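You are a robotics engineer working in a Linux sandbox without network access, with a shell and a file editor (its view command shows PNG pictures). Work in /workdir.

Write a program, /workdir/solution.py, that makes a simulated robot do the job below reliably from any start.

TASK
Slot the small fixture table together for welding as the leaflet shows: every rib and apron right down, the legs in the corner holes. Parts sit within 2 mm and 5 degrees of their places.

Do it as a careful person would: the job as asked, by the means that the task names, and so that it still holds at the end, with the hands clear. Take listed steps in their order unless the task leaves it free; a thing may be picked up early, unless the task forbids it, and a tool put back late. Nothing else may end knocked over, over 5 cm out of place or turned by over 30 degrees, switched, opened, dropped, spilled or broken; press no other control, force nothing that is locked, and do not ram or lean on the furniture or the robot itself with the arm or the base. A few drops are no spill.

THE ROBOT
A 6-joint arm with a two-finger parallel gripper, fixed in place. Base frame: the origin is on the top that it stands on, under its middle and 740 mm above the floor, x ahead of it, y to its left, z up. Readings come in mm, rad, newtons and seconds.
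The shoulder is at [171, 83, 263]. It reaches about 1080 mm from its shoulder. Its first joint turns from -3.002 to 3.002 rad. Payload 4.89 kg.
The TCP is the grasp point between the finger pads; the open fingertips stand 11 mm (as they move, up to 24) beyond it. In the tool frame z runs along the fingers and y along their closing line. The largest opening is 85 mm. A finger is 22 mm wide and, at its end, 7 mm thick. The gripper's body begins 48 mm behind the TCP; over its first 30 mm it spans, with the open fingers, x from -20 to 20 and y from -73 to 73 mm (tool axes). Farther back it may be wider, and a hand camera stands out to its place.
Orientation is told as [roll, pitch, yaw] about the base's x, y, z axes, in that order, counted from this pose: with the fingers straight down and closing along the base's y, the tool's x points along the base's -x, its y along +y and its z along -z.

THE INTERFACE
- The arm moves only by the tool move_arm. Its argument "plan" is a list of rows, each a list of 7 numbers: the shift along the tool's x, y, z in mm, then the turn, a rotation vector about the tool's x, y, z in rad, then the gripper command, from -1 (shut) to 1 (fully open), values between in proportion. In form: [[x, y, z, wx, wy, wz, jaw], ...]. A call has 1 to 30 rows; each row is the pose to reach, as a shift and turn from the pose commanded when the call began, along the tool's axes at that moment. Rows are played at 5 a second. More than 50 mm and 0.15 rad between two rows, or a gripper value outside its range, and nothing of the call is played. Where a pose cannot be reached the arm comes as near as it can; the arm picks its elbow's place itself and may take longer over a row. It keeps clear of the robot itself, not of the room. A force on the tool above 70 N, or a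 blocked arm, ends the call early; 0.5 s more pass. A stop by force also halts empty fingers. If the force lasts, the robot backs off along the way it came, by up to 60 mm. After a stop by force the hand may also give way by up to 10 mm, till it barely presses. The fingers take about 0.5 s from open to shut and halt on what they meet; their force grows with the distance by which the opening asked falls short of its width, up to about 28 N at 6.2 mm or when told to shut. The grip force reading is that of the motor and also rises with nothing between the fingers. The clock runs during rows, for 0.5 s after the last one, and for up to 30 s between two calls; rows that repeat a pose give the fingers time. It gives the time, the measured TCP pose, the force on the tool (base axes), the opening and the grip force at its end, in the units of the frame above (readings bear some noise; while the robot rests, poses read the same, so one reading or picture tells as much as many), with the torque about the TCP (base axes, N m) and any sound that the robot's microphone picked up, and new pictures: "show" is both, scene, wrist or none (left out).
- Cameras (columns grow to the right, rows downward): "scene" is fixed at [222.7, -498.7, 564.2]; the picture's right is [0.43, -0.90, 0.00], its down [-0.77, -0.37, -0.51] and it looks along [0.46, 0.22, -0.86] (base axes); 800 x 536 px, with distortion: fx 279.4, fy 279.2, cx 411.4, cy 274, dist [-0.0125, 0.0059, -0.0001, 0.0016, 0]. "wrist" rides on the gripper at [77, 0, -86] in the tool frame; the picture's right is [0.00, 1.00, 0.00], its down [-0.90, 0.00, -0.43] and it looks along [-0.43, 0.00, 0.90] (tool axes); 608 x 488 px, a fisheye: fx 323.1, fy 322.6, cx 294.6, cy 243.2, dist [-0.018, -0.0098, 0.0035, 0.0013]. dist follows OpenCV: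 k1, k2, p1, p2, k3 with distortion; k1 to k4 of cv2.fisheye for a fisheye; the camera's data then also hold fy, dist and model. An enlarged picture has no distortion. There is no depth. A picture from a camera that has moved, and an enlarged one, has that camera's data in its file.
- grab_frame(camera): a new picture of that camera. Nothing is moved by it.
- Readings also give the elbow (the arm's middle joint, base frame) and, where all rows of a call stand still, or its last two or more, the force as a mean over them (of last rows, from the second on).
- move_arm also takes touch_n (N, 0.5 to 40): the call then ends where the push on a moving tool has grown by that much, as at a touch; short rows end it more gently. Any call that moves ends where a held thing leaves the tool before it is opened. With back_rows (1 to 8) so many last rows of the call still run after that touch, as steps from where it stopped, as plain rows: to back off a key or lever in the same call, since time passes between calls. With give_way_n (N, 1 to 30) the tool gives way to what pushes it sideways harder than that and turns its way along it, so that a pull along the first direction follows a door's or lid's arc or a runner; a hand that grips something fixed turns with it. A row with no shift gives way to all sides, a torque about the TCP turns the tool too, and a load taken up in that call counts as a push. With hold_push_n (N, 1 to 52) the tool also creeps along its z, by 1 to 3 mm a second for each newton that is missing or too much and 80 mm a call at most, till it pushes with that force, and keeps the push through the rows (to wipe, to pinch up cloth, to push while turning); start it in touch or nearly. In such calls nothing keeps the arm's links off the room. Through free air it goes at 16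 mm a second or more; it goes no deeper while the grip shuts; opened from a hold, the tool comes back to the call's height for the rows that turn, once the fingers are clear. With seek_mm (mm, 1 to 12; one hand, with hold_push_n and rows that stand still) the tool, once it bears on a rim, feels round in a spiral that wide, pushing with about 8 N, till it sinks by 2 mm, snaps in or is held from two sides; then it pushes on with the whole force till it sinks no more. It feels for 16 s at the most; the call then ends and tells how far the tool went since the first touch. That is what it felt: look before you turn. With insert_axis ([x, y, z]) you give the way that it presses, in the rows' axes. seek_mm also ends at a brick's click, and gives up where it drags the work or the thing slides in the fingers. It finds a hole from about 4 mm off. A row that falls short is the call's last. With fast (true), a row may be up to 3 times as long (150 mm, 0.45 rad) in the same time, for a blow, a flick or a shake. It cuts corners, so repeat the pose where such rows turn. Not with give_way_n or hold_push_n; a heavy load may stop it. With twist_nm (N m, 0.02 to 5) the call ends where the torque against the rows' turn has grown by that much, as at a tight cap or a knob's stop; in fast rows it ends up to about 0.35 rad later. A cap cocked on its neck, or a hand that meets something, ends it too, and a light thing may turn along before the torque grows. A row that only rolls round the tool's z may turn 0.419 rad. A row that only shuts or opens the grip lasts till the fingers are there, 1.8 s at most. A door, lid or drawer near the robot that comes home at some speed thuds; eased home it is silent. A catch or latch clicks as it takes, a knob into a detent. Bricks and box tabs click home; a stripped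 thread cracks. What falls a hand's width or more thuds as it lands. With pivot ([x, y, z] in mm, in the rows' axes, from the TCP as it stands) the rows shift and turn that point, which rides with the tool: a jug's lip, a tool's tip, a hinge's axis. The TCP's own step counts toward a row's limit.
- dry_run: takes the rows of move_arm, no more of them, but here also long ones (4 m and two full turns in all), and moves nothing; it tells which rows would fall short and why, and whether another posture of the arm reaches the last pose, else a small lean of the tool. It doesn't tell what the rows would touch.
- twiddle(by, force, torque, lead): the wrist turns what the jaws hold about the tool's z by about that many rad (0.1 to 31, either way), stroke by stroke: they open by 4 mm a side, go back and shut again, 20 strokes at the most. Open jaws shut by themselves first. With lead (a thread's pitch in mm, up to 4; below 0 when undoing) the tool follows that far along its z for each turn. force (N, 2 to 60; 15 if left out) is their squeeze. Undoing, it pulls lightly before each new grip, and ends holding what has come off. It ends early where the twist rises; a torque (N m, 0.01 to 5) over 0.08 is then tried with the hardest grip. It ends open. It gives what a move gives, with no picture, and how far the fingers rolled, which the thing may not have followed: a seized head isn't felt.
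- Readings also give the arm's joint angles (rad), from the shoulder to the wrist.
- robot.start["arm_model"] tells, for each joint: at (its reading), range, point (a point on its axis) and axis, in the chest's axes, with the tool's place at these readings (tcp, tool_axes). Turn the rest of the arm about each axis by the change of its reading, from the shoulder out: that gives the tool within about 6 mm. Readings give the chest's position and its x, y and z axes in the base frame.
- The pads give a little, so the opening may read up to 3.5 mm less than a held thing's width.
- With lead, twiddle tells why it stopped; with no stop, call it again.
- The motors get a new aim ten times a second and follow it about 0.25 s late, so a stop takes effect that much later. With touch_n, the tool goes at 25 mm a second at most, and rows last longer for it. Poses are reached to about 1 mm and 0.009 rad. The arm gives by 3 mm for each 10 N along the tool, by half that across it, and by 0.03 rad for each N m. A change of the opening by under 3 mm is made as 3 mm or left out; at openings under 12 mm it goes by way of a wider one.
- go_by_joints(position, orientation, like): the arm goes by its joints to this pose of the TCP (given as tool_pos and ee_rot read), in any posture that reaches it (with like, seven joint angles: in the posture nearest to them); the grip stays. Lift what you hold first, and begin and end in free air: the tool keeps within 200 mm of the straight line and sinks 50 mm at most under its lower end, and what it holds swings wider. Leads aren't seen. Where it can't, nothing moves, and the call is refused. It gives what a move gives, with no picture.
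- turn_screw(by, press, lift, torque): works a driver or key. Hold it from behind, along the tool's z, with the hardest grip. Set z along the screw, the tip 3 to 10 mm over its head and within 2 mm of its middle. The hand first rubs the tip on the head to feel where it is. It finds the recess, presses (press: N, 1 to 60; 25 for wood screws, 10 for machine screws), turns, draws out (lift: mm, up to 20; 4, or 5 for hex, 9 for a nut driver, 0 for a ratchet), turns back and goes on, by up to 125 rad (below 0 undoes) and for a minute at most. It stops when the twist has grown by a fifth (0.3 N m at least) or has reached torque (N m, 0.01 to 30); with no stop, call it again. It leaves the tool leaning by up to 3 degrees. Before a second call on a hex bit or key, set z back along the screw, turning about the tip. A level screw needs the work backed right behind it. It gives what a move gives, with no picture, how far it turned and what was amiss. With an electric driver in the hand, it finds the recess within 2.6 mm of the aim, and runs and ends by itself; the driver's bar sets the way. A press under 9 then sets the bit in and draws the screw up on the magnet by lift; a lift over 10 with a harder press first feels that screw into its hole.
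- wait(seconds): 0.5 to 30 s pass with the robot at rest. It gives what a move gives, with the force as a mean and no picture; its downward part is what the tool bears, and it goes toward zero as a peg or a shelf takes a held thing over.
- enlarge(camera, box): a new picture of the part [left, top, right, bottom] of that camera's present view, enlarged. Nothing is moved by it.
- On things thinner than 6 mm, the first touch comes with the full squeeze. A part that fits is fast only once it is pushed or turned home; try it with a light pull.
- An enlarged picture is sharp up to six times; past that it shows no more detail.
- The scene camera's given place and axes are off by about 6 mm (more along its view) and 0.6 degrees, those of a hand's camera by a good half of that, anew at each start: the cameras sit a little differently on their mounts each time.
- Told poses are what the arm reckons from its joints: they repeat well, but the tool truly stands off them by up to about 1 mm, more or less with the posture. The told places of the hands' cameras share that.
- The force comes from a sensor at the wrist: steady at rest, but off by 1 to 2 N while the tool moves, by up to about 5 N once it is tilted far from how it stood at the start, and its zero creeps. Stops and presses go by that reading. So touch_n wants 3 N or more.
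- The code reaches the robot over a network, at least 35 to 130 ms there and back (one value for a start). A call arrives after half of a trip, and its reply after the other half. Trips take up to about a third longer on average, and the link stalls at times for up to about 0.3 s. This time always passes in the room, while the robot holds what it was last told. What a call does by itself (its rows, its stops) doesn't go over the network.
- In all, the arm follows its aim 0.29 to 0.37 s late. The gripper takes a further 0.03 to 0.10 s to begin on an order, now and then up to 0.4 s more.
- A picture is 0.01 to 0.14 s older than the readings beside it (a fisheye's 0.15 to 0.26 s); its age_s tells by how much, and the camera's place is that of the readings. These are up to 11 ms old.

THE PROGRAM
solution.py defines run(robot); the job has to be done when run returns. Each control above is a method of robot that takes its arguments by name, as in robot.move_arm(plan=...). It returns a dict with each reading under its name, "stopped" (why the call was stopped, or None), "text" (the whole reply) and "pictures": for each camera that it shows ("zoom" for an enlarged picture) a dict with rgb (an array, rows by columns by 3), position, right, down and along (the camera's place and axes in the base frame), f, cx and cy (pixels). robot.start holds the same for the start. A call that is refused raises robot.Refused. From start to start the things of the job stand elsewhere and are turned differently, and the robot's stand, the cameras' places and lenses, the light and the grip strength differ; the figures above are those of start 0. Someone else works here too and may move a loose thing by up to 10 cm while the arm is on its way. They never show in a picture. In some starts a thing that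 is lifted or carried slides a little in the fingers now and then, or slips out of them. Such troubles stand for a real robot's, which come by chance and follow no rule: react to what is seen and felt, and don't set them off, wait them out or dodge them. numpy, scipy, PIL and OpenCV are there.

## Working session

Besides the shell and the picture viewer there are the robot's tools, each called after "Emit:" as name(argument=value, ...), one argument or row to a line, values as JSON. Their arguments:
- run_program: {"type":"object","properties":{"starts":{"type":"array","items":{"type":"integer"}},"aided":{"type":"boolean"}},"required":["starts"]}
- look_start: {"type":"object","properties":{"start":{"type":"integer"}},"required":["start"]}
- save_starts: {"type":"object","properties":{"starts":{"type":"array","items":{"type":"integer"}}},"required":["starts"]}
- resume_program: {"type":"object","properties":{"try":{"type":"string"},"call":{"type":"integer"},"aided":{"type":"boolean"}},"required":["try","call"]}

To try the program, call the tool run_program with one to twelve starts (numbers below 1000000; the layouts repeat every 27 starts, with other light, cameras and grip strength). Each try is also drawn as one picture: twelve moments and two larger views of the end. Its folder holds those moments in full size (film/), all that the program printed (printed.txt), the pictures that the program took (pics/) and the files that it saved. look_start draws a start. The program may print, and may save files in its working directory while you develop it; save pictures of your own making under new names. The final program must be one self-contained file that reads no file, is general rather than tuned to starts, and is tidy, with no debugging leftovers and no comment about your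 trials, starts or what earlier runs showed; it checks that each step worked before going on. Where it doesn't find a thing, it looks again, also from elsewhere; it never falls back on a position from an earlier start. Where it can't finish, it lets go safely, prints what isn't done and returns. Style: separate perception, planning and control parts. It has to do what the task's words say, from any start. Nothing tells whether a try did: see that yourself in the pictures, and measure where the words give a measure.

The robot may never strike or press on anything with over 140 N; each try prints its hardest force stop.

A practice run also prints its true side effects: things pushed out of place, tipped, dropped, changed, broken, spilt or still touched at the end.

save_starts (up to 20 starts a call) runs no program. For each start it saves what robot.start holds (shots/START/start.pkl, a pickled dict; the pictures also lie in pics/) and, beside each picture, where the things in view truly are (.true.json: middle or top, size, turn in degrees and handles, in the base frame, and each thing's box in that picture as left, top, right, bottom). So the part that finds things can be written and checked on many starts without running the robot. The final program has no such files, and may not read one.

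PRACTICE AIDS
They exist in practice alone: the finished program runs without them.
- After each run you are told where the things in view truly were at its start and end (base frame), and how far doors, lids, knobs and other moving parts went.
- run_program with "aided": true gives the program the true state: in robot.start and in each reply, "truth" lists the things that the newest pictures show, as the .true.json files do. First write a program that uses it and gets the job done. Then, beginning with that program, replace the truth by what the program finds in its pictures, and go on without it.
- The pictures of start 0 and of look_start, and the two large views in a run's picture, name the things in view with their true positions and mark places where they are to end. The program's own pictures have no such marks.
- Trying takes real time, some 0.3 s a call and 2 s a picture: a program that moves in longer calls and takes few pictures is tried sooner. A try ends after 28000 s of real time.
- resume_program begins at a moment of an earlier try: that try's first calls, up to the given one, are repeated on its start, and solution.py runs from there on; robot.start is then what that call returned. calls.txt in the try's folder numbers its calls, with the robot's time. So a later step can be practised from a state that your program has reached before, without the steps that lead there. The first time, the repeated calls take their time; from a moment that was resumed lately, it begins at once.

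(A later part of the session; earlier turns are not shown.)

```bash
cd /workdir; ls; wc -l src/*.py; cat src/10_head.py src/20_view.py
```

```text
dev
pics
runs
shots
solution.py
src
start0
  195 src/10_head.py
  162 src/20_view.py
  112 src/30_plate.py
  172 src/40_part.py
   87 src/45_stray.py
  184 src/50_leg.py
  164 src/55_bench.py
  143 src/60_reach.py
  224 src/65_grasp.py
  117 src/70_arm.py
  199 src/75_scout.py
  278 src/80_job.py
 2037 total
"""Slots the small fixture table together: long ribs, long aprons, cross ribs, end aprons, legs.

Lengths are in mm, angles in rad, forces in N; places are in the robot's base frame.
"""
import collections
import contextlib
import functools
import itertools
from dataclasses import dataclass

import cv2
import numpy as np
from scipy import ndimage
from scipy.optimize import least_squares
from scipy.spatial.transform import Rotation

# ======================================================================================
# The kit and the hand
# ======================================================================================

# Top plate, in its own frame: u along it, v across it.
PLATE_SIZE = (243.5, 173.4)
PLATE_TOP = 6.0
HOLE_RADIUS = 8.5
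HOLES = [(u, v) for u in (-75, -25, 25, 75) for v in (-50, 0, 50)]
CORNER_HOLES = [(u, v) for u in (-75, 75) for v in (-50, 50)]
SLOT_SIZE = (20.55, 4.55)
SLOTS_ALONG = [(s * a, t * a) for a in (25, 75) for s in (-1, 1) for t in (-1, 1)]
SLOTS_ACROSS = [(u, 0) for u in (-50, 0, 50)] + [(u, v) for u in (-100, 100) for v in (-50, 50)]
CLAMP_SIZE = (44.0, 24.0, 20.0)
CLAMP_PLACES = ((-137, 0), (137, 0))

# Ribs and aprons, in their own frame: x along them, z up, the origin in the top edge's middle.
THICKNESS = 4.0
BODY_HEIGHT = 40.0
TAB_HEIGHT = 5.5
NOTCH_DEPTH = 20.0
NOTCH_MOUTH = 7.55
TOP_FACE = 3.65  # what the rounded edges leave of the thickness
RACK_PITCH = 36.0
RACKED_TOP = 49.5
RACK_BASE = 3.0
COMB_SIZE = (10.0, 22.0)
COMB_INSET = 50.0  # from a racked part's end


@dataclass(frozen=True)
class Kind:
    name: str
    length: float
    lengthwise: bool  # runs along the plate and has its notches at the top
    notches: tuple
    tabs: tuple
    holes: tuple
    places: tuple  # (u, v) of its middle on the plate


LONG_RIB = Kind("long rib", 220, True, (-100, -50, 0, 50, 100), (-25, 25), (), ((0, -25), (0, 25)))
LONG_APRON = Kind("long apron", 220, True, (-100, -50, 0, 50, 100), (-75, 75), (-75, -25, 25, 75),
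                  ((0, -75), (0, 75)))
CROSS_RIB = Kind("cross rib", 170, False, (-75, -25, 25, 75), (0,), (), ((0, 0), (-50, 0), (50, 0)))
END_APRON = Kind("end apron", 170, False, (-75, -25, 25, 75), (-50, 50), (-50, 0, 50), ((-100, 0), (100, 0)))
LEAFLET_ORDER = (LONG_RIB, LONG_APRON, CROSS_RIB, END_APRON)
RACKS = ((LONG_RIB, LONG_APRON), (CROSS_RIB, END_APRON))

# Legs, in their own frame: the origin in the middle of the black cap's top, z up through it.
LEG_COUNT = 4
LEG_LENGTH = 81.5
LEG_RADIUS = 12.5
CAP_HEIGHT = 6.0
SPIGOT_HEIGHT = 5.5

# The hand, in the tool frame.
FULL_GAP = 85.0
PAD_WIDTH = 22.0
CAMERA_PLACE = np.array([77.0, 0.0, -86.0])
CAMERA_SIGHT = np.array([-0.43, 0.0, 0.903])
CAMERA_BALLS = np.array([[82.0, 0, -102, 28], [55, 0, -115, 28], [-46, 0, -88, 24]])
WRIST_RADIUS = 60.0

UP = np.array([0.0, 0.0, 1.0])
HAND_DOWN = np.diag([-1.0, 1.0, -1.0])


def unit(v):
    v = np.asarray(v, float)
    return v / np.linalg.norm(v, axis=-1, keepdims=True)


def turn(rotvec):
    return Rotation.from_rotvec(rotvec).as_matrix()


def rotvec(matrix):
    return Rotation.from_matrix(matrix).as_rotvec()


def heading(angle):
    return np.array([np.cos(angle), np.sin(angle), 0.0])


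def wrap(angle, period=2 * np.pi):
    return (angle + period / 2) % period - period / 2


def tilt_of(direction):
    """The angle between a direction and the vertical."""
    return np.arccos(np.clip(direction[..., 2], -1, 1))


def hand_axes(yaw, lean=0.0):
    """Tool axes of a hand that points down; a positive lean raises the camera's side."""
    return turn(UP * yaw) @ turn([0.0, lean, 0.0]) @ HAND_DOWN


def axes_of(x, z):
    return np.stack([x, np.cross(z, x), z], -1)


def axes_about(z):
    """Axes with this z; their x is level."""
    return axes_of(unit(np.cross(UP, z) + [1e-9, 0, 0]), z)


def fingertip(gap):
    """How far the fingertips stand beyond the TCP at this opening."""
    return np.sqrt(57.15 ** 2 - (gap / 2 - 4.9) ** 2) - 32.5


def hand_balls(gap):
    """The gripper as balls: rows of x, y, z and radius in the tool frame."""
    face, tip = gap / 2, fingertip(gap)
    knuckle = np.array([56 + gap / 14, -64 - 23 * (gap / FULL_GAP) ** 1.5])
    heel, joint = np.array([face + 25.7, tip - 51.4]), np.array([face + 7.8, tip - 44.8])
    finger = [(x, face + y, tip, 0) for x in (-11, 11) for y in (0, 7)]
    finger += [(x, face + 3.6, tip - z, 3.6) for x in (-7.5, 0, 7.5) for z in (3.6, 10, 17, 24, 31)]
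    for start, end, width, radius, count in (((face + 7, tip - 24), joint, 7, 6.5, 3), (joint, heel, 7, 7, 3),
                                             (heel, knuckle, 7, 7, 6), (joint, (13, -77), 12.5, 7, 6)):
        finger += [(x, y, z, radius) for y, z in np.linspace(start, end, count) for x in (-width, 0, width)]
    palm = [(x, y, -61, 13) for x in (-8, 8) for y in (-26, -9, 9, 26)]
    body = [(0, 0, z, 42) for z in (-108, -135, -165, -200)]
    return np.concatenate([finger, np.multiply(finger, [1, -1, 1, 1]), palm, body])


@functools.lru_cache
def body_balls(gap):
    """The gripper with its camera."""
    return np.concatenate([hand_balls(gap), CAMERA_BALLS])


@dataclass(eq=False)
class Pose:
    """A place and axes; both may carry leading dimensions for many poses at once."""
    position: np.ndarray
    axes: np.ndarray

    def __matmul__(self, other):
        return Pose(self.position + (self.axes @ other.position[..., None])[..., 0], self.axes @ other.axes)

    def __getitem__(self, index):
        return Pose(self.position[index], self.axes[index])

    def inverse(self):
        return Pose(-self.position @ self.axes, self.axes.T)

    def carry(self, points):
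        """Points of this frame in the outer frame."""
        return self.position[..., None, :] + self.swing(points)

    def swing(self, directions):
        return np.asarray(directions, float) @ np.swapaxes(self.axes, -1, -2)

    def shifted(self, shift):
        return Pose(self.position + shift, self.axes)

    def backed(self, distance):
        """Drawn back along its own z."""
        position = self.position - np.asarray(distance, float)[..., None] * self.axes[..., 2]
        return Pose(position, np.broadcast_to(self.axes, position.shape + (3,)))

    def nudged(self, change):
        """Shifted along and turned about its own axes by rows of (x, y, z, wx, wy, wz)."""
        change = np.asarray(change, float)
        return self @ Pose(change[..., :3], turn(change[..., 3:]))


def combinations(*ranges):
    return np.stack(np.meshgrid(*ranges, indexing="ij"), -1).reshape(-1, len(ranges)).astype(float)


def span(half, step):
    """Values from -half to half."""
    return np.arange(-round(half / step), round(half / step) + 1) * step


# ======================================================================================
# Perception: pictures
# ======================================================================================

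EDGE_CONTRAST = 20.0  # grey levels of an edge that counts by half


class View:
    """A picture with its camera. `mount` is the shift and turn from the told to the true camera."""

    def __init__(self, picture, mount=None):
        self.rgb = np.asarray(picture["rgb"], np.float32)
        self.hidden = np.zeros(self.rgb.shape[:2], bool)
        self.cache = {}
        self.size = self.rgb.shape[1::-1]
        self.focal = np.array([picture["f"], picture.get("fy", picture["f"])], float)
        self.centre = np.array([picture["cx"], picture["cy"]], float)
        self.fisheye = picture.get("model") == "fisheye"
        self.dist = np.array(picture.get("dist", np.zeros(5)), float)
        self.told_position = np.array(picture["position"], float)
        left, _, right = np.linalg.svd(np.column_stack([picture[k] for k in ("right", "down", "along")]))
        self.told_axes = left @ right
        self.set_mount(np.zeros(6) if mount is None else mount)

    def set_mount(self, mount):
        self.position = self.told_position + self.told_axes @ mount[:3]
        self.axes = self.told_axes @ turn(mount[3:])

    def project(self, points):
        local = (np.asarray(points, float) - self.position) @ self.axes
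        if self.fisheye:
            off = np.maximum(np.hypot(local[..., 0], local[..., 1]), 1e-9)
            angle = np.arctan2(off, local[..., 2])
            flat = local[..., :2] * (self._bent(np.minimum(angle, 1.6)) / off)[..., None]
        else:
            flat = local[..., :2] / np.maximum(local[..., 2:], 1e-3)
        return flat * self.focal + self.centre

    def _bent(self, angle):
        return angle * np.polyval([*self.dist[3::-1], 1.0], angle ** 2)

    def rays(self, pixels):
        flat = (np.asarray(pixels, float) - self.centre) / self.focal
        if self.fisheye:
            off = np.maximum(np.linalg.norm(flat, axis=-1, keepdims=True), 1e-9)
            table = np.linspace(0, 1.6, 400)
            angle = np.interp(off, self._bent(table), table)
            local = np.concatenate([flat / off * np.sin(angle), np.cos(angle)], -1)
        else:
            local = unit(np.concatenate([flat, np.ones_like(flat[..., :1])], -1))
        return local @ self.axes.T

    def on_level(self, pixels, z):
        """Where the rays through these pixels meet the level z."""
        rays = self.rays(pixels)
        return self.position + rays * ((z - self.position[2]) / np.minimum(rays[..., 2:], -1e-3))

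    def hide(self, centres, radii):
        """Marks what these balls cover, and a fisheye's dark rim, as hidden."""
        mask = np.zeros(self.hidden.shape, np.uint8)
        sight = centres - self.position
        rims = self.project(centres + unit(np.cross(sight, self.axes[:, 0])) * radii[:, None])
        for pixel, rim, ahead in zip(self.project(centres), rims, unit(sight) @ self.axes[:, 2]):
            if ahead > 0.4:
                cv2.circle(mask, tuple(int(c) for c in pixel), int(np.linalg.norm(rim - pixel)) + 1, 1, -1)
        if self.fisheye:
            rows, columns = np.indices(mask.shape)
            mask[np.hypot(columns - self.centre[0], rows - self.centre[1]) > 1.03 * self.focal[0]] = 1
        self.hidden |= mask > 0

    def clear(self, pixels, margin=2.0):
        """Whether these pixels lie within the picture and beside the hand."""
        kept = np.clip(pixels, margin, np.array(self.size) - 1 - margin)
        column, row = np.moveaxis((kept + 0.5).astype(int), -1, 0)
        return (kept == pixels).all(-1) & ~self.hidden[row, column]

    def gradient_products(self, blur):
        """Products of the blurred picture's slopes, scaled to the squared height of a step."""
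        if blur not in self.cache:
            soft = cv2.GaussianBlur(self.rgb, (0, 0), blur)
            dx, dy = (cv2.Sobel(soft, cv2.CV_32F, *order) * (np.hypot(blur, 0.9) * 2.5 / 8)
                      for order in ((1, 0), (0, 1)))
            self.cache[blur] = np.dstack([(a * b).mean(-1) for a, b in ((dx, dx), (dx, dy), (dy, dy))]
                                             ).astype(np.float32)
        return self.cache[blur]


def sample(image, pixels):
    """Bilinear values of an image at these pixels."""
    rows = np.clip(pixels, -1e4, 1e4).astype(np.float32).reshape(-1, *pixels.shape[-2:])
    values = cv2.remap(image, rows, None, cv2.INTER_LINEAR, borderMode=cv2.BORDER_REPLICATE)
    return values.reshape(pixels.shape[:-1] + image.shape[2:])


def image_normals(view, points, tangents):
    """The pixels of points on edges, and the unit normals of these edges in the picture."""
    pixels = view.project(points)
    along = unit(view.project(points + 0.05 * tangents) - pixels + 1e-9)
    return pixels, along[..., ::-1] * [-1, 1]


def find_edges(view, image, points, tangents, reach):
    """Seeks a step in `image` within `reach` pixels across each edge point.

    Returns the pixels found, the normals there and the height of each step (0 where there is
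    none). In a one-channel image the side to the tangent's left has to be the brighter one.
    """
    pixels, normals = image_normals(view, points, tangents)
    steps = np.arange(-reach - 1.5, reach + 1.51, 0.25)
    line = pixels[:, None] + steps[None, :, None] * normals[:, None]
    sideways = normals[:, None, ::-1] * [1, -1]
    profile = sum(sample(image, line + s * sideways) for s in (-1, 0, 1)) / 3
    slope = -ndimage.gaussian_filter1d(profile, 3.0, axis=1, order=1, mode="nearest") * 10
    if slope.ndim == 3:
        slope = np.sqrt((slope ** 2).mean(2))
    is_peak = (slope[:, 6:-6] >= slope[:, 5:-7]) & (slope[:, 6:-6] >= slope[:, 7:-5])
    nearness = 1 / (1 + (steps[6:-6] / reach) ** 2)
    best = 6 + np.argmax(slope[:, 6:-6] * is_peak * nearness, axis=1)
    before, peak, after = (slope[np.arange(len(best)), best + k] for k in (-1, 0, 1))
    found = (peak >= before) & (peak >= after) & view.clear(pixels, reach + 3)
    offset = steps[best] + 0.125 * (after - before) / np.maximum(2 * peak - before - after, 1e-6) * found
    return pixels + offset[:, None] * normals, normals, np.maximum(peak, 0) * found


def edge_support(view, points, tangents, blur):
    """How well the picture bears out each edge point (0 to 1), and whether it can show it at all."""
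    pixels, normals = image_normals(view, points, tangents)
    xx, xy, yy = np.moveaxis(sample(view.gradient_products(blur), pixels), -1, 0)
    nx, ny = normals[..., 0], normals[..., 1]
    across = xx * nx * nx + 2 * xy * nx * ny + yy * ny * ny
    excess = np.sqrt(np.maximum(across - 4 * (xx + yy - across), 0))
    seen = view.clear(pixels)
    return excess / (excess + EDGE_CONTRAST) * seen, seen


def level_grid(middle, half, scale, z, angle=0.0):
    """Points of a level grid with `scale` points a mm; its columns run along `angle`."""
    along, across = (np.arange(-h * scale, h * scale + 0.5) / scale for h in half)
    origin = np.array([middle[0], middle[1], z], float)
    return origin + along[None, :, None] * heading(angle) + across[:, None, None] * heading(angle + np.pi / 2)


def redness(rgb):
    """High on the bench top, near zero on grey things."""
    return (rgb[..., 0] - (rgb[..., 1] + rgb[..., 2]) / 2) / (rgb.sum(-1) + 30)


def best_apart(places, scores, distance, count):
    """Indices of the best places that lie at least `distance` from each other."""
    chosen, scores = [], np.array(scores, float)
    while len(chosen) < count and scores.size and scores.max() > 0:
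        chosen.append(int(np.argmax(scores)))
        scores[np.linalg.norm(places - places[chosen[-1]], axis=-1) < distance] = 0
    return chosen


def edge_misfit(view, points, edges):
    """Distance in pixels from projected points to the edges that were found for them."""
    pixels, normals, weight = edges
    return ((view.project(points) - pixels) * normals).sum(1) * weight
```

```bash
cd /workdir; cat src/30_plate.py src/40_part.py
```

```text
# ======================================================================================
# Perception: the top plate, which also serves to calibrate the hand camera
# ======================================================================================

@dataclass
class Plate:
    centre: np.ndarray
    yaw: float

    def at(self, u, v, height=0.0):
        return self.centre + u * heading(self.yaw) + v * heading(self.yaw + np.pi / 2) + height * UP


def plate_outline():
    """Points on the plate's rim and slots, the ways off the steel, and which points are slots."""
    points, normals, is_slot = [], [], []
    for slots, (along, across) in ((SLOTS_ALONG, np.eye(3)[:2]), (SLOTS_ACROSS, np.eye(3)[1::-1])):
        for u, v in slots:
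            for side in (-1, 1):
                for t in (-7, -2.5, 2.5, 7):
                    points.append([u, v, 0] + t * along + side * SLOT_SIZE[1] / 2 * across)
                    normals.append(-side * across)
                points.append([u, v, 0] + side * SLOT_SIZE[0] / 2 * along)
                normals.append(-side * along)
    is_slot = [True] * len(points)
    for side in (-1, 1):
        for t in np.linspace(-110, 110, 12):
            points += [[t, side * PLATE_SIZE[1] / 2, 0]]
            normals += [[0, side, 0]]
        for t in (-78, -60, -42, -24, 24, 42, 60, 78):
            points += [[side * PLATE_SIZE[0] / 2, t, 0]]
            normals += [[side, 0, 0]]
    is_slot += [False] * (len(points) - len(is_slot))
    return np.array(points, float), np.array(normals, float), np.array(is_slot)


def match_plate(view, middle, radius, angles, scale=0.5):
    """The best match of the holed plate within `radius` of `middle`: its score and its place."""
    half = (PLATE_SIZE[0] / 2 + 10, PLATE_SIZE[1] / 2 + 10)
    u, v, _ = np.moveaxis(level_grid((0, 0), half, scale, 0), -1, 0)
    steel = (np.abs(u) < PLATE_SIZE[0] / 2) & (np.abs(v) < PLATE_SIZE[1] / 2)
    for hole in HOLES:
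        steel &= np.hypot(u - hole[0], v - hole[1]) > HOLE_RADIUS
    pattern = cv2.GaussianBlur((~steel).astype(np.float32), (0, 0), 0.8)
    red = redness(view.rgb)
    best = (-1.0, None)
    for angle in angles:
        grid = level_grid(middle, (half[0] + radius, half[1] + radius), scale, PLATE_TOP, angle)
        scores = cv2.matchTemplate(sample(red, view.project(grid)), pattern, cv2.TM_CCOEFF_NORMED)
        row, column = np.unravel_index(np.argmax(scores), scores.shape)
        if scores[row, column] > best[0]:
            centre = grid[row + pattern.shape[0] // 2, column + pattern.shape[1] // 2]
            best = (float(scores[row, column]), Plate(centre, angle))
    return best


def find_plate(view):
    """The plate in a picture of the bench, or None."""
    below = view.on_level(view.centre, PLATE_TOP)
    _, plate = match_plate(view, below, 400, np.radians(np.arange(0, 180, 6)), 0.25)
    score, plate = match_plate(view, plate.centre, 16, plate.yaw + np.radians(np.arange(-6, 6.1, 1)))
    return plate if score > 0.6 else None


def plate_edges(view, centre, axes, reach):
    points, normals, _ = plate_outline()
    blue = np.ascontiguousarray(view.rgb[..., 2])
    pixels, across, height = find_edges(view, blue, centre + points @ axes.T, np.cross(UP, normals) @ axes.T, reach)
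    return pixels, across, (height > 0.35 * np.percentile(height, 75)) * 1.0


def calibrate(views, plate):
    """Fits the camera's mount and the plate's place to several pictures of the plate.

    Returns the mount, the plate and the share of the plate's edges that fit within half a pixel.
    """
    points = plate_outline()[0]
    edges = []
    for view in views:
        _, near = match_plate(view, plate.centre, 24, plate.yaw + np.radians(np.arange(-2, 2.1, 0.5)), 1.0)
        edges.append(plate_edges(view, near.centre, turn(UP * near.yaw), 6))

    def plate_pose(x):
        return np.array([x[6], x[7], PLATE_TOP]), turn([x[9], x[10], 0]) @ turn(UP * x[8])

    def misfit(x):
        centre, axes = plate_pose(x)
        for view in views:
            view.set_mount(x[:6])
        fits = [edge_misfit(view, centre + points @ axes.T, found) for view, found in zip(views, edges)]
        return np.concatenate(fits + [x[:3] / 20, x[3:6] / 0.04, x[9:] / 0.01])

    x = np.r_[np.zeros(6), plate.centre[:2], plate.yaw, 0, 0]
    for tolerance in (2.0, 0.5, 0.3):
        x = least_squares(misfit, x, loss="cauchy", f_scale=tolerance, x_scale="jac").x
        misfit(x)
        edges = [plate_edges(view, *plate_pose(x), 2.5) for view in views]
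    found = np.concatenate([weight for _, _, weight in edges]) > 0
    share = np.mean(found & (np.abs(misfit(x)[:len(found)]) < 0.5))
    return x[:6], Plate(plate_pose(x)[0], x[8]), share


def plate_as_seen(view, plate):
    """The plate, shifted by the fraction of a millimetre that makes it fit this picture best."""
    axes = turn(UP * plate.yaw)
    points = plate.centre + plate_outline()[0] @ axes.T
    edges = plate_edges(view, plate.centre, axes, 3.5)
    shift = least_squares(lambda x: np.r_[edge_misfit(view, points + [*x, 0], edges), x * 2], np.zeros(2),
                          loss="cauchy", f_scale=0.7).x
    return Plate(plate.centre + [*np.clip(shift, -0.6, 0.6), 0], plate.yaw)


# ======================================================================================
# Perception: ribs and aprons
# ======================================================================================

@dataclass(eq=False)
class Part:
    kind: Kind
    pose: Pose
    racked: bool = False


@functools.cache
def part_outline(kind, step):
    """Points along a part's outline in its middle plane, their outward normals, and a mark
    on those of the top, the bottom and the ends."""
    half, rows = kind.length / 2, []

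    def line(start, end, normal, outer, least=1):
        count = max(least, round(np.hypot(*np.subtract(end, start)) / step))
        for t in (np.arange(count) + 0.5) / count:
            x, z = np.add(start, t * np.subtract(end, start))
            rows.append([x, 0, z, normal[0], 0, normal[1], outer])

    def broken_line(z, normal, gaps):
        stops = [-half, *sorted(x + side * width for x, width in gaps for side in (-1, 1)), half]
        for start, end in zip(stops[::2], stops[1::2]):
            line((start, z), (end, z), normal, True)

    notches = [(x, 4.0) for x in kind.notches]
    broken_line(0, (0, 1), notches if kind.lengthwise else [])
    broken_line(-BODY_HEIGHT, (0, -1), [(x, 10.5) for x in kind.tabs] + ([] if kind.lengthwise else notches))
    mouth = -2.0 if kind.lengthwise else 2.0 - BODY_HEIGHT
    for side in (-1, 1):
        line((side * half, 0), (side * half, -BODY_HEIGHT), (side, 0), True, 3)
        for x in kind.notches:
            line((x + side * 2.4, mouth), (x + side * 2.4, -NOTCH_DEPTH), (-side, 0), False)
    for x in kind.tabs:
        line((x - 8, -BODY_HEIGHT - TAB_HEIGHT), (x + 8, -BODY_HEIGHT - TAB_HEIGHT), (0, -1), False)
    for x in kind.holes:
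        for angle in np.arange(0.4, 2 * np.pi, np.pi / 4):
            rows.append([x + 8 * np.cos(angle), 0, 8 * np.sin(angle) - BODY_HEIGHT / 2,
                         -np.cos(angle), 0, -np.sin(angle), False])
    rows = np.array(rows)
    return rows[:, :3], rows[:, 3:6], rows[:, 6] > 0


def top_face_edges(kind, step):
    """Points and tangents round the narrow top face of a part."""
    points, normals, _ = part_outline(kind, step)
    top = points[(normals[:, 2] == 1) & (points[:, 2] == 0)]
    ends = [(x, y, 0) for x in (-kind.length / 2, kind.length / 2) for y in (-1, -0.5, 0, 0.5, 1)]
    if kind.lengthwise:
        ends += [(x + side * NOTCH_MOUTH / 2, y, 0) for x in kind.notches for side in (-1, 1) for y in (-0.8, 0, 0.8)]
    sides = np.concatenate([top + [0, side * TOP_FACE / 2, 0] for side in (-1, 1)])
    return np.concatenate([sides, ends]), np.array([[1.0, 0, 0]] * len(sides) + [[0, 1.0, 0]] * len(ends))


def part_edges(kind, camera, step):
    """Points and tangents of the edges that show from `camera`, all in the part's frame."""
    if abs(camera[1]) < 0.15 * np.linalg.norm(camera) and camera[2] > 0:
        return top_face_edges(kind, step)
    points, normals, outer = part_outline(kind, step)
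    face = np.array([0, np.sign(camera[1]) * THICKNESS / 2, 0])
    wall_shows = outer & ((unit(camera - points) * normals).sum(1) > 0.25)
    tangents = np.cross([0, 1.0, 0], normals)
    return np.concatenate([points + face, points[wall_shows] - face]), np.concatenate([tangents, tangents[wall_shows]])


def camera_in(pose, view):
    return (view.position - pose.position) @ pose.axes


def part_support(views, kind, pose, changes, blur, step=8.0):
    """Mean edge support for a part at each of the changed poses."""
    total, count, most = np.zeros(len(changes)), np.zeros(len(changes)), 0
    for view in views:
        points, tangents = part_edges(kind, camera_in(pose, view), step)
        most += len(points)
        for first in range(0, len(changes), 2000):
            batch = slice(first, first + 2000)
            poses = pose.nudged(changes[batch])
            support, seen = edge_support(view, poses.carry(points), poses.swing(tangents), blur)
            total[batch] += support.sum(1)
            count[batch] += seen.sum(1)
    return total / np.maximum(count, 0.3 * most)


def best_change(views, kind, pose, blur, *ranges):
    changes = combinations(*ranges)
    return pose.nudged(changes[np.argmax(part_support(views, kind, pose, changes, blur))])


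def fit_edges(views, edges_of, pose, doubt, reaches):
    """Fits a pose to the pictures; `doubt` is its standard deviation beforehand, in its own axes.

    `edges_of(pose, view)` gives the model's points and tangents. Returns the pose and the share
    of visible edge points that were found within a pixel.
    """
    doubt = np.asarray(doubt, float)
    change = np.zeros(6)
    for reach in reaches:
        now, matches = pose.nudged(change * doubt), []
        for view in views:
            points, tangents = edges_of(now, view)
            pixels, normals, height = find_edges(view, view.rgb, now.carry(points), now.swing(tangents), reach)
            seen = view.clear(view.project(now.carry(points)), reach + 3)
            matches.append((view, points, (pixels, normals, np.clip(height / EDGE_CONTRAST - 0.3, 0, 1)), seen))

        def misfit(x):
            moved = pose.nudged(x * doubt)
            return np.concatenate([edge_misfit(view, moved.carry(points), found) for view, points, found, _ in matches])

        def softened(x, scale=max(0.5, reach / 4)):
            error = misfit(x) / scale
            return np.concatenate([np.sign(error) * np.sqrt(np.log1p(error ** 2)), x])

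        change = least_squares(softened, change, diff_step=1e-3, max_nfev=20).x
    weight = np.concatenate([found[2] for _, _, found, _ in matches])
    visible = sum(seen.sum() for *_, seen in matches)
    return pose.nudged(change * doubt), np.sum(np.abs(misfit(change)) < weight) / max(visible, 10)


def fit_part(views, kind, pose, doubt, reaches=(4, 2, 2)):
    return fit_edges(views, lambda now, view: part_edges(kind, camera_in(now, view), 3.0), pose, doubt, reaches)


def fit_held_part(view, kind, pose):
    """The pose of a part that is held edge-on below the camera and may have slid, and how well it fits."""
    found = best_change([view], kind, pose, 1.0, [0], span(2.4, 0.12), np.arange(-24, 3, 1.5), [0], [0], span(0.008, 0.002))
    found = best_change([view], kind, found, 1.2, span(6, 0.3), [0], span(6 * kind.lengthwise, 0.5), [0], [0], [0])
    fit = fit_part([view], kind, found, (2, 1, 2, 1e-4, 0.004, 0.005))
    sunk = (pose.inverse() @ fit[0]).position[2]
    return fit if sunk < -2 else fit_part([view], kind, fit[0].backed(sunk), (2, 1, 0.05, 1e-4, 0.004, 0.005))


def fit_seated_part(view, kind, seat):
    """The pose of a part in or over its seat in a picture from the side, and how well it fits."""
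    pose = best_change([view], kind, seat, 1.2, [0], [0], np.arange(-1, 30, 0.6), [0], span(0.16, 0.006), [0])
    return fit_part([view], kind, pose, (1, 0.1, 3, 0.002, 0.03, 0.001))


def find_rack(views, plate, kinds):
    """The poses of the row of parts of these two kinds that stands in its rack."""
    length, count = kinds[0].length, sum(len(kind.places) for kind in kinds)
    angle = plate.yaw + (0 if kinds[0].lengthwise else np.pi / 2)
    grid = level_grid(plate.centre, (560, 560), 1.0, RACKED_TOP, angle)[:, ::4]
    support, seen = np.sum([edge_support(view, grid, heading(angle), 0.7) for view in views], 0, float)
    edge = support / np.maximum(seen, 2)
    face = np.minimum(np.roll(edge, 2, 0), np.roll(edge, -2, 0))
    within, round_about = (ndimage.uniform_filter1d(face, int(size / 8) * 2 + 1, 1) for size in (length, length + 60))
    part = ndimage.maximum_filter1d(within - 0.5 * round_about, 3, 0)
    offsets = (np.arange(count) - (count - 1) / 2) * RACK_PITCH
    row = sum(np.roll(part, int(offset), 0) for offset in offsets)
    middle = grid[np.unravel_index(np.argmax(row), row.shape)]
    return [Pose(middle + offset * heading(angle + np.pi / 2), turn(UP * angle)) for offset in offsets]


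def fit_racked_part(views, kind, pose):
    """A racked part's pose near `pose`, and how well it fits."""
    pose = best_change(views, kind, pose, 1.0, span(12, 1), span(4, 0.4), [0], [0], [0], span(0.02, 0.01))
    return fit_part(views, kind, pose, (3, 2, 0.3, 0.004, 0.003, 0.02))


def hole_support(view, apron, pose):
    """How well a picture from the side shows an apron's holes in a part at this pose."""
    points, normals, _ = part_outline(apron, 8.0)
    rims = slice(-8 * len(apron.holes), None)
    face = points[rims] + [0, np.sign(camera_in(pose, view)[1]) * THICKNESS / 2, 0]
    support, seen = edge_support(view, pose.carry(face), pose.swing(np.cross([0, 1.0, 0], normals[rims])), 1.2)
    return support.sum() / max(seen.sum(), 8)
```

```bash
cd /workdir; cat src/45_stray.py src/50_leg.py
```

```text
# ======================================================================================
# Perception: a rib or apron that lies about in any pose
# ======================================================================================

def straight_edges(views, least, count):
    """End points of straight edges above the bench that several pictures show."""
    heights = combinations(np.arange(0, 91, 2.5), np.arange(0, 91, 2.5))
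    shares = np.linspace(0, 1, 9)[:, None]
    edges, scores = [], []
    for view in views:
        lines = cv2.createLineSegmentDetector().detect(np.ascontiguousarray(view.rgb[..., 2]).astype(np.uint8))[0]
        lines = np.zeros((0, 2, 2)) if lines is None else lines.reshape(-1, 2, 2)
        lengths = np.linalg.norm(np.diff(view.on_level(lines, 20), axis=1)[:, 0], axis=-1)
        for i in np.argsort(-lengths)[:min(80, np.sum(lengths > least))]:
            ends = view.on_level(lines[i], heights[np.abs(np.diff(heights)[:, 0]) < 0.8 * lengths[i], :, None])
            along = unit(ends[:, 1:] - ends[:, :1])
            found = [edge_support(other, ends[:, :1] + shares * (ends[:, 1:] - ends[:, :1]), along, 1.2)[0].mean(1)
                     for other in views if other is not view]
            support = np.mean(np.sqrt(found), 0)
            edges.append(ends[np.argmax(support)])
            scores.append(support.max() * min(lengths[i], 70) ** 0.3)
    edges = np.reshape(edges, (-1, 2, 3))
    return edges[best_apart(edges.mean(1), scores, 3, count)]


def outline_support(views, kind, poses, blur):
    """Mean edge support for the outline of a part at each of these poses, however they lie."""
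    points, normals, _ = part_outline(kind, 12.0)
    tangents = poses.swing(np.cross([0, 1.0, 0], normals))
    total, count = 0, 0
    for view in views:
        facing_camera = (unit(view.position - poses.position) * poses.axes[..., 1]).sum(-1)
        face = np.sign(facing_camera)[:, None, None] * [0, THICKNESS / 2, 0]
        support, seen = edge_support(view, poses.carry(points + face), tangents, blur)
        weight = np.minimum(np.abs(facing_camera) / 0.3, 1)
        total, count = total + weight * support.sum(1), count + weight * seen.sum(1)
    depth = np.maximum(-poses.carry(part_corners(kind))[..., 2].min(-1), 0)
    return total / np.maximum(count, 1.3 * len(points)) - 0.01 * depth


def part_corners(kind):
    return combinations((-kind.length / 2, kind.length / 2), [0], (0, -BODY_HEIGHT))


def poses_along(views, kind, edge):
    """Part poses that have this edge for one of their long edges."""
    x, rolls = unit(edge[1] - edge[0]), np.radians(np.arange(0, 360, 3))
    level = unit(np.cross(UP, x))
    across = np.outer(np.cos(rolls), np.cross(level, x)) + np.outer(np.sin(rolls), level)
    other = np.linspace(*edge, 9) + BODY_HEIGHT * across[:, None]
    support = np.mean([edge_support(view, other, x, 1.5)[0].mean(1) for view in views], 0) * (other[:, 4, 2] > -3)
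    shifts = combinations(span(kind.length / 2, 2.0), (-THICKNESS / 2, THICKNESS / 2), [0], [0], [0], [0])
    poses = []
    for way in across[[0, *best_apart(across, support, 0.15, 2)]]:
        for top, z in ((edge.mean(0), -way), (edge.mean(0) + BODY_HEIGHT * way, way)):
            poses.append(Pose(top, axes_of(x, z)).nudged(shifts))
    return Pose(np.concatenate([p.position for p in poses]), np.concatenate([p.axes for p in poses]))


def climb_part(views, kind, pose):
    scale = np.array([1, 1, 1, 1 / 30, 1 / 90, 1 / 90])
    for size, moves in zip(np.geomspace(2.0, 0.3, 8), np.random.default_rng(0).normal(size=(8, 150, 6))):
        moves[0] = 0
        poses = pose.nudged(moves * size * scale)
        support = outline_support(views, kind, poses, 1.2 if size < 0.8 else 2.5)
        pose = poses[np.argmax(support)]
    return pose, support.max()


def find_stray_part(views, kind, solids):
    """The best-fitting pose of a part that is none of these solids, and how well it fits."""
    def inside(points, depth):
        return np.min([solid.distance(points) for solid in solids], 0) < -depth

    edges = straight_edges(views, 22, 150)
    edges = edges[~inside(np.linspace(edges[:, 0], edges[:, 1], 5), -1.5).all(0)][:50]
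    starts = []
    for edge in edges:
        poses = poses_along(views, kind, edge)
        support = outline_support(views, kind, poses, 2.0)
        starts.append((support.max(), poses[np.argmax(support)]))
    climbed = [climb_part(views, kind, pose) for _, pose in sorted(starts, key=lambda start: -start[0])[:14]]
    middle_line = combinations(np.linspace(-0.45, 0.45, 10) * kind.length, [0], (-8, -32))
    climbed = [(pose, support) for pose, support in climbed if inside(pose.carry(middle_line), -1).mean() < 0.4]
    fits = [fit_part(views, kind, pose, (2, 2, 2, 0.06, 0.02, 0.02))
            for pose, _ in sorted(climbed, key=lambda found: -found[1])[:4]]
    return max(fits, key=lambda fit: fit[1], default=(None, 0.0))
# ======================================================================================
# Perception: legs
# ======================================================================================

def darkness(view):
    """Near 1 on things as black as a leg's cap, near 0 on the bench, steel and the floor."""
    if "darkness" not in view.cache:
        red = redness(view.rgb)
        bench = (red > 0.12) & ~view.hidden
        level = np.median(view.rgb[bench, 0]) if bench.mean() > 0.03 else 1.4 * np.median(view.rgb[~view.hidden])
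        black = np.clip((0.75 - view.rgb.max(-1) / level) / 0.25, 0, 1) * np.clip((0.13 - red) / 0.08, 0, 1)
        view.cache["darkness"] = (black * ~view.hidden).astype(np.float32)
    return view.cache["darkness"]


class LegSight:
    """Legs with these cap places and axes, as they show from a camera."""

    def __init__(self, caps, axes, camera):
        self.caps, self.axes = caps[:, None], axes[:, None]
        sight = camera - self.caps
        self.above = (sight * self.axes).sum(-1, keepdims=True)
        across = sight - self.above * self.axes
        self.aside = np.linalg.norm(across, axis=-1, keepdims=True) + 1e-6
        self.near = across / self.aside
        self.side = np.cross(self.axes, self.near)

    def ring(self, depth, radius, angles):
        """Points and tangents round the leg, `depth` below the cap's top; angle 0 faces the camera."""
        cos, sin = np.cos(angles)[..., None], np.sin(angles)[..., None]
        middle = self.caps - np.asarray(depth, float)[..., None] * self.axes
        return middle + radius * (cos * self.near + sin * self.side), cos * self.side - sin * self.near

    def edges(self, count):
        """Points and tangents of the cap's rim, its seam, both flanks and the foot, and which of them show."""
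        arc = np.linspace(-1.3, 1.3, count)
        grazing = np.arccos(np.minimum(LEG_RADIUS / self.aside[..., 0], 1))
        depths = np.linspace(CAP_HEIGHT + 3, LEG_LENGTH - SPIGOT_HEIGHT - 4, count)
        rim = self.ring(1.3, LEG_RADIUS - 0.2, arc + np.pi * (self.above[..., 0] > 0))
        seam = self.ring(np.where(grazing > 0, CAP_HEIGHT, 1.3), LEG_RADIUS - 0.2, arc)
        flanks = [(self.ring(depths, LEG_RADIUS, sign * grazing + 0 * arc)[0], self.axes + 0 * rim[1])
                  for sign in (-1, 1)]
        foot = self.ring(LEG_LENGTH - SPIGOT_HEIGHT, LEG_RADIUS, arc)
        points, tangents = (np.concatenate(group, 1) for group in zip(rim, seam, *flanks, foot))
        shows = (np.arange(5 * count) < 2 * count) | (self.aside[..., 0] > 2 * LEG_RADIUS)
        return points, tangents, shows

    def blackness(self, view):
        """How much blacker the cap is than what lies round it, and whether that can be seen."""
        arc = np.linspace(-1.0, 1.0, 4)
        far = arc + np.pi * (self.above[..., 0] > 0)
        band = self.ring(3.3, LEG_RADIUS, arc)[0]
        cap = np.concatenate([band, np.where(self.above > 0.3 * self.aside, self.ring(0, 9.5, far)[0], band)], 1)
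        beyond = self.ring(-3.0, LEG_RADIUS + 3.5, far)[0]
        body = self.ring(CAP_HEIGHT + 7, LEG_RADIUS + 3, arc)[0]
        beside = [self.ring(3.0, LEG_RADIUS + 4.5, sign * (np.pi / 2 + 0.3 * arc))[0] for sign in (-1, 1)]
        inside = view.project(cap)
        around = sample(darkness(view), view.project(np.concatenate([beyond, body, *beside], 1)))
        around = around.reshape(len(cap), 4, -1).mean(2)
        contrast = sample(darkness(view), inside).mean(1) - (around.max(1) + around.mean(1)) / 2
        return contrast, view.clear(inside).mean(1) > 0.7


def leg_support(views, caps, axes, blur=1.0):
    """How well the pictures bear out a leg at each of these places (0 to 1)."""
    total, count = np.zeros(len(caps)), np.zeros(len(caps))
    for view in views:
        sight = LegSight(caps, axes, view.position)
        points, tangents, shows = sight.edges(6)
        support, seen = edge_support(view, points, tangents, blur)
        found, visible = ((values * shows).reshape(len(caps), 5, -1).sum(2) for values in (support, seen))
        edges = np.exp((visible * np.log(0.1 + found / np.maximum(visible, 1))).sum(1) / np.maximum(visible.sum(1), 1))
        black, in_view = sight.blackness(view)
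        total += in_view * np.log(edges * np.clip(black, 0.04, 0.6) / 0.6) / 2
        count += in_view
    return np.exp(total / np.maximum(count, 1)) * np.minimum(count / min(len(views), 2), 1) ** 2


def black_spots(view):
    """A map of black spots of a cap's size, and the pixels of its peaks."""
    size = view.focal[0] * 4.0 / view.position[2]
    soft = [cv2.GaussianBlur(darkness(view), (0, 0), size * k) for k in (0.5, 1.8, 4.5)]
    spot = np.maximum(soft[0] - soft[1], 1.5 * (soft[1] - soft[2]))
    rows, columns = np.nonzero((spot == ndimage.maximum_filter(spot, int(6 * size))) & (spot > 0.12))
    return cv2.dilate(np.clip(spot, 0, 0.7), np.ones((3, 3))), np.column_stack([columns, rows])


def cap_candidates(views, heights, wanted, count):
    """Wanted places at these heights where the rays to black spots in several pictures meet."""
    maps, peaks = zip(*map(black_spots, views))
    places = np.concatenate([view.on_level(pixels, z) for view, pixels in zip(views, peaks) for z in heights])
    places = places[wanted(places)]
    if not len(places):
        return places
    pixels = [view.project(places) for view in views]
    seen = np.array([view.clear(p) for view, p in zip(views, pixels)])
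    values = np.array([sample(spots, p) for spots, p in zip(maps, pixels)])
    scores = (np.sqrt(values) * seen).sum(0) / np.maximum(seen.sum(0), 2)
    return places[best_apart(places, scores, 8, count)]


def sunk(caps, axes):
    """How far these legs would reach below the bench top."""
    rim = LEG_RADIUS * np.hypot(axes[..., 0], axes[..., 1])
    return np.maximum(rim - np.minimum(caps[..., 2], caps[..., 2] - axes[..., 2] * LEG_LENGTH), 0)


def climb_leg(views, cap, axis, freedom):
    """The best-supported leg near this one, and its support.

    `freedom` scales the search for the cap's place (first row) and for the axis (second row).
    """
    for size, move in zip(np.geomspace(3.0, 0.4, 8), np.random.default_rng(0).normal(size=(8, 80, 2, 3))):
        move[0] = 0
        caps = cap + size * move[:, 0] * freedom[0]
        axes = unit(axis + 2 * size / LEG_LENGTH * move[:, 1] * freedom[1])
        support = leg_support(views, caps, axes, 1.0 if size < 1.5 else 2.0) - 0.01 * sunk(caps, axes)
        cap, axis = caps[np.argmax(support)], axes[np.argmax(support)]
    return Pose(cap, axes_about(axis)), support.max()


def directions(tilts):
    return np.array([np.sin(tilt) * heading(angle) + np.cos(tilt) * UP for tilt in tilts
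                     for angle in np.linspace(0, 2 * np.pi, 1 + int(48 * np.sin(tilt)), endpoint=False)])


def find_legs(views, wanted, count=8):
    """Likely legs among the wanted places, the surest first, each with its support."""
    level, free, fixed = (1, 1, 0), (1, 1, 1), (0, 0, 0)
    standing = cap_candidates(views, (LEG_LENGTH, LEG_LENGTH + SPIGOT_HEIGHT), wanted, 20 * count)
    lying = cap_candidates(views, (12, 16, 20, 24), wanted, 15 * count) * level + LEG_RADIUS * UP
    leaning = cap_candidates(views, np.arange(12, 135, 4), wanted, 5 * count)
    found = []
    for caps, tilts, freedom, likelihood in ((standing, [0], (free, fixed), 1.0),
                                             (lying, [np.pi / 2], (level, level), 1.0),
                                             (leaning, np.arange(0.2, 2.3, 0.16), (free, free), 0.88)):
        if not len(caps):
            continue
        axes = np.tile(directions(tilts), (len(caps), 1))
        caps = np.repeat(caps, len(axes) // len(caps), 0) + 2 * axes * freedom[0]
        support = leg_support(views, caps, axes, 2.0) - 0.01 * sunk(caps, axes)
        for i in best_apart(caps, support, 8, 2 * count):
            leg, best = climb_leg(views, caps[i], axes[i], np.array(freedom))
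            found.append((leg, best * likelihood))
    caps = np.array([leg.position for leg, _ in found]).reshape(-1, 3)
    return [found[i] for i in best_apart(caps, [support for _, support in found], 20, count)]


def fit_leg(views, leg, shift, tilt, reaches=(3, 2)):
    def edges(pose, view):
        points, tangents, shows = LegSight(np.zeros((1, 3)), UP[None], camera_in(pose, view)).edges(14)
        return points[shows], tangents[shows]

    return fit_edges(views, edges, leg, (*np.broadcast_to(shift, 3), tilt, tilt, 1e-6), reaches)


def surest_leg(views, guess, wanted):
    """The leg that close pictures show at `guess` or another wanted place, or None."""
    guesses = [climb_leg(views, guess.position, guess.axes[:, 2], np.array([(1, 1, 1), (0, 0, 0)])),
               *find_legs(views, wanted, 3)]
    fits = [(*fit_leg(views, leg, 2, 0.05, (5, 3, 2)), support) for leg, support in guesses]
    leg, share, support = max(fits, key=lambda fit: fit[1] + fit[2] / 2)
    if share + support / 2 < 0.93:
        return None
    return Pose(leg.position, np.eye(3)) if tilt_of(leg.axes[:, 2]) < 0.025 else leg


def fit_held_leg(view, hand, held):
    """A leg's pose in the hand, which differs from `held` where a picture shows that it has slid."""
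    slides = combinations(span(18, 1.5), [0], span(18, 1.5), [0], span(0.24, 0.06), [0])
    centre = Pose(held.position + held.axes[:, 2] * ((15 * UP - held.position) @ held.axes[:, 2]), np.eye(3))
    options = centre.nudged(slides) @ (centre.inverse() @ held)
    legs = hand @ options
    support = leg_support([view], legs.position, legs.axes[..., 2], 1.5) - 0.002 * np.linalg.norm(slides * [1, 1, 1, 0, 40, 0], axis=1)
    leg, share = fit_leg([view], legs[np.argmax(support)], 1.5, 0.02)
    found = hand.inverse() @ leg
    return found if share > 0.6 and np.linalg.norm(found.position - held.position) > 3.5 else held


def stands_in(leg, socket):
    shift = leg.position - socket.position
    return np.linalg.norm(shift[:2]) < 5 and abs(shift[2]) < 2.7 and tilt_of(leg.axes[:, 2]) < 0.07
```

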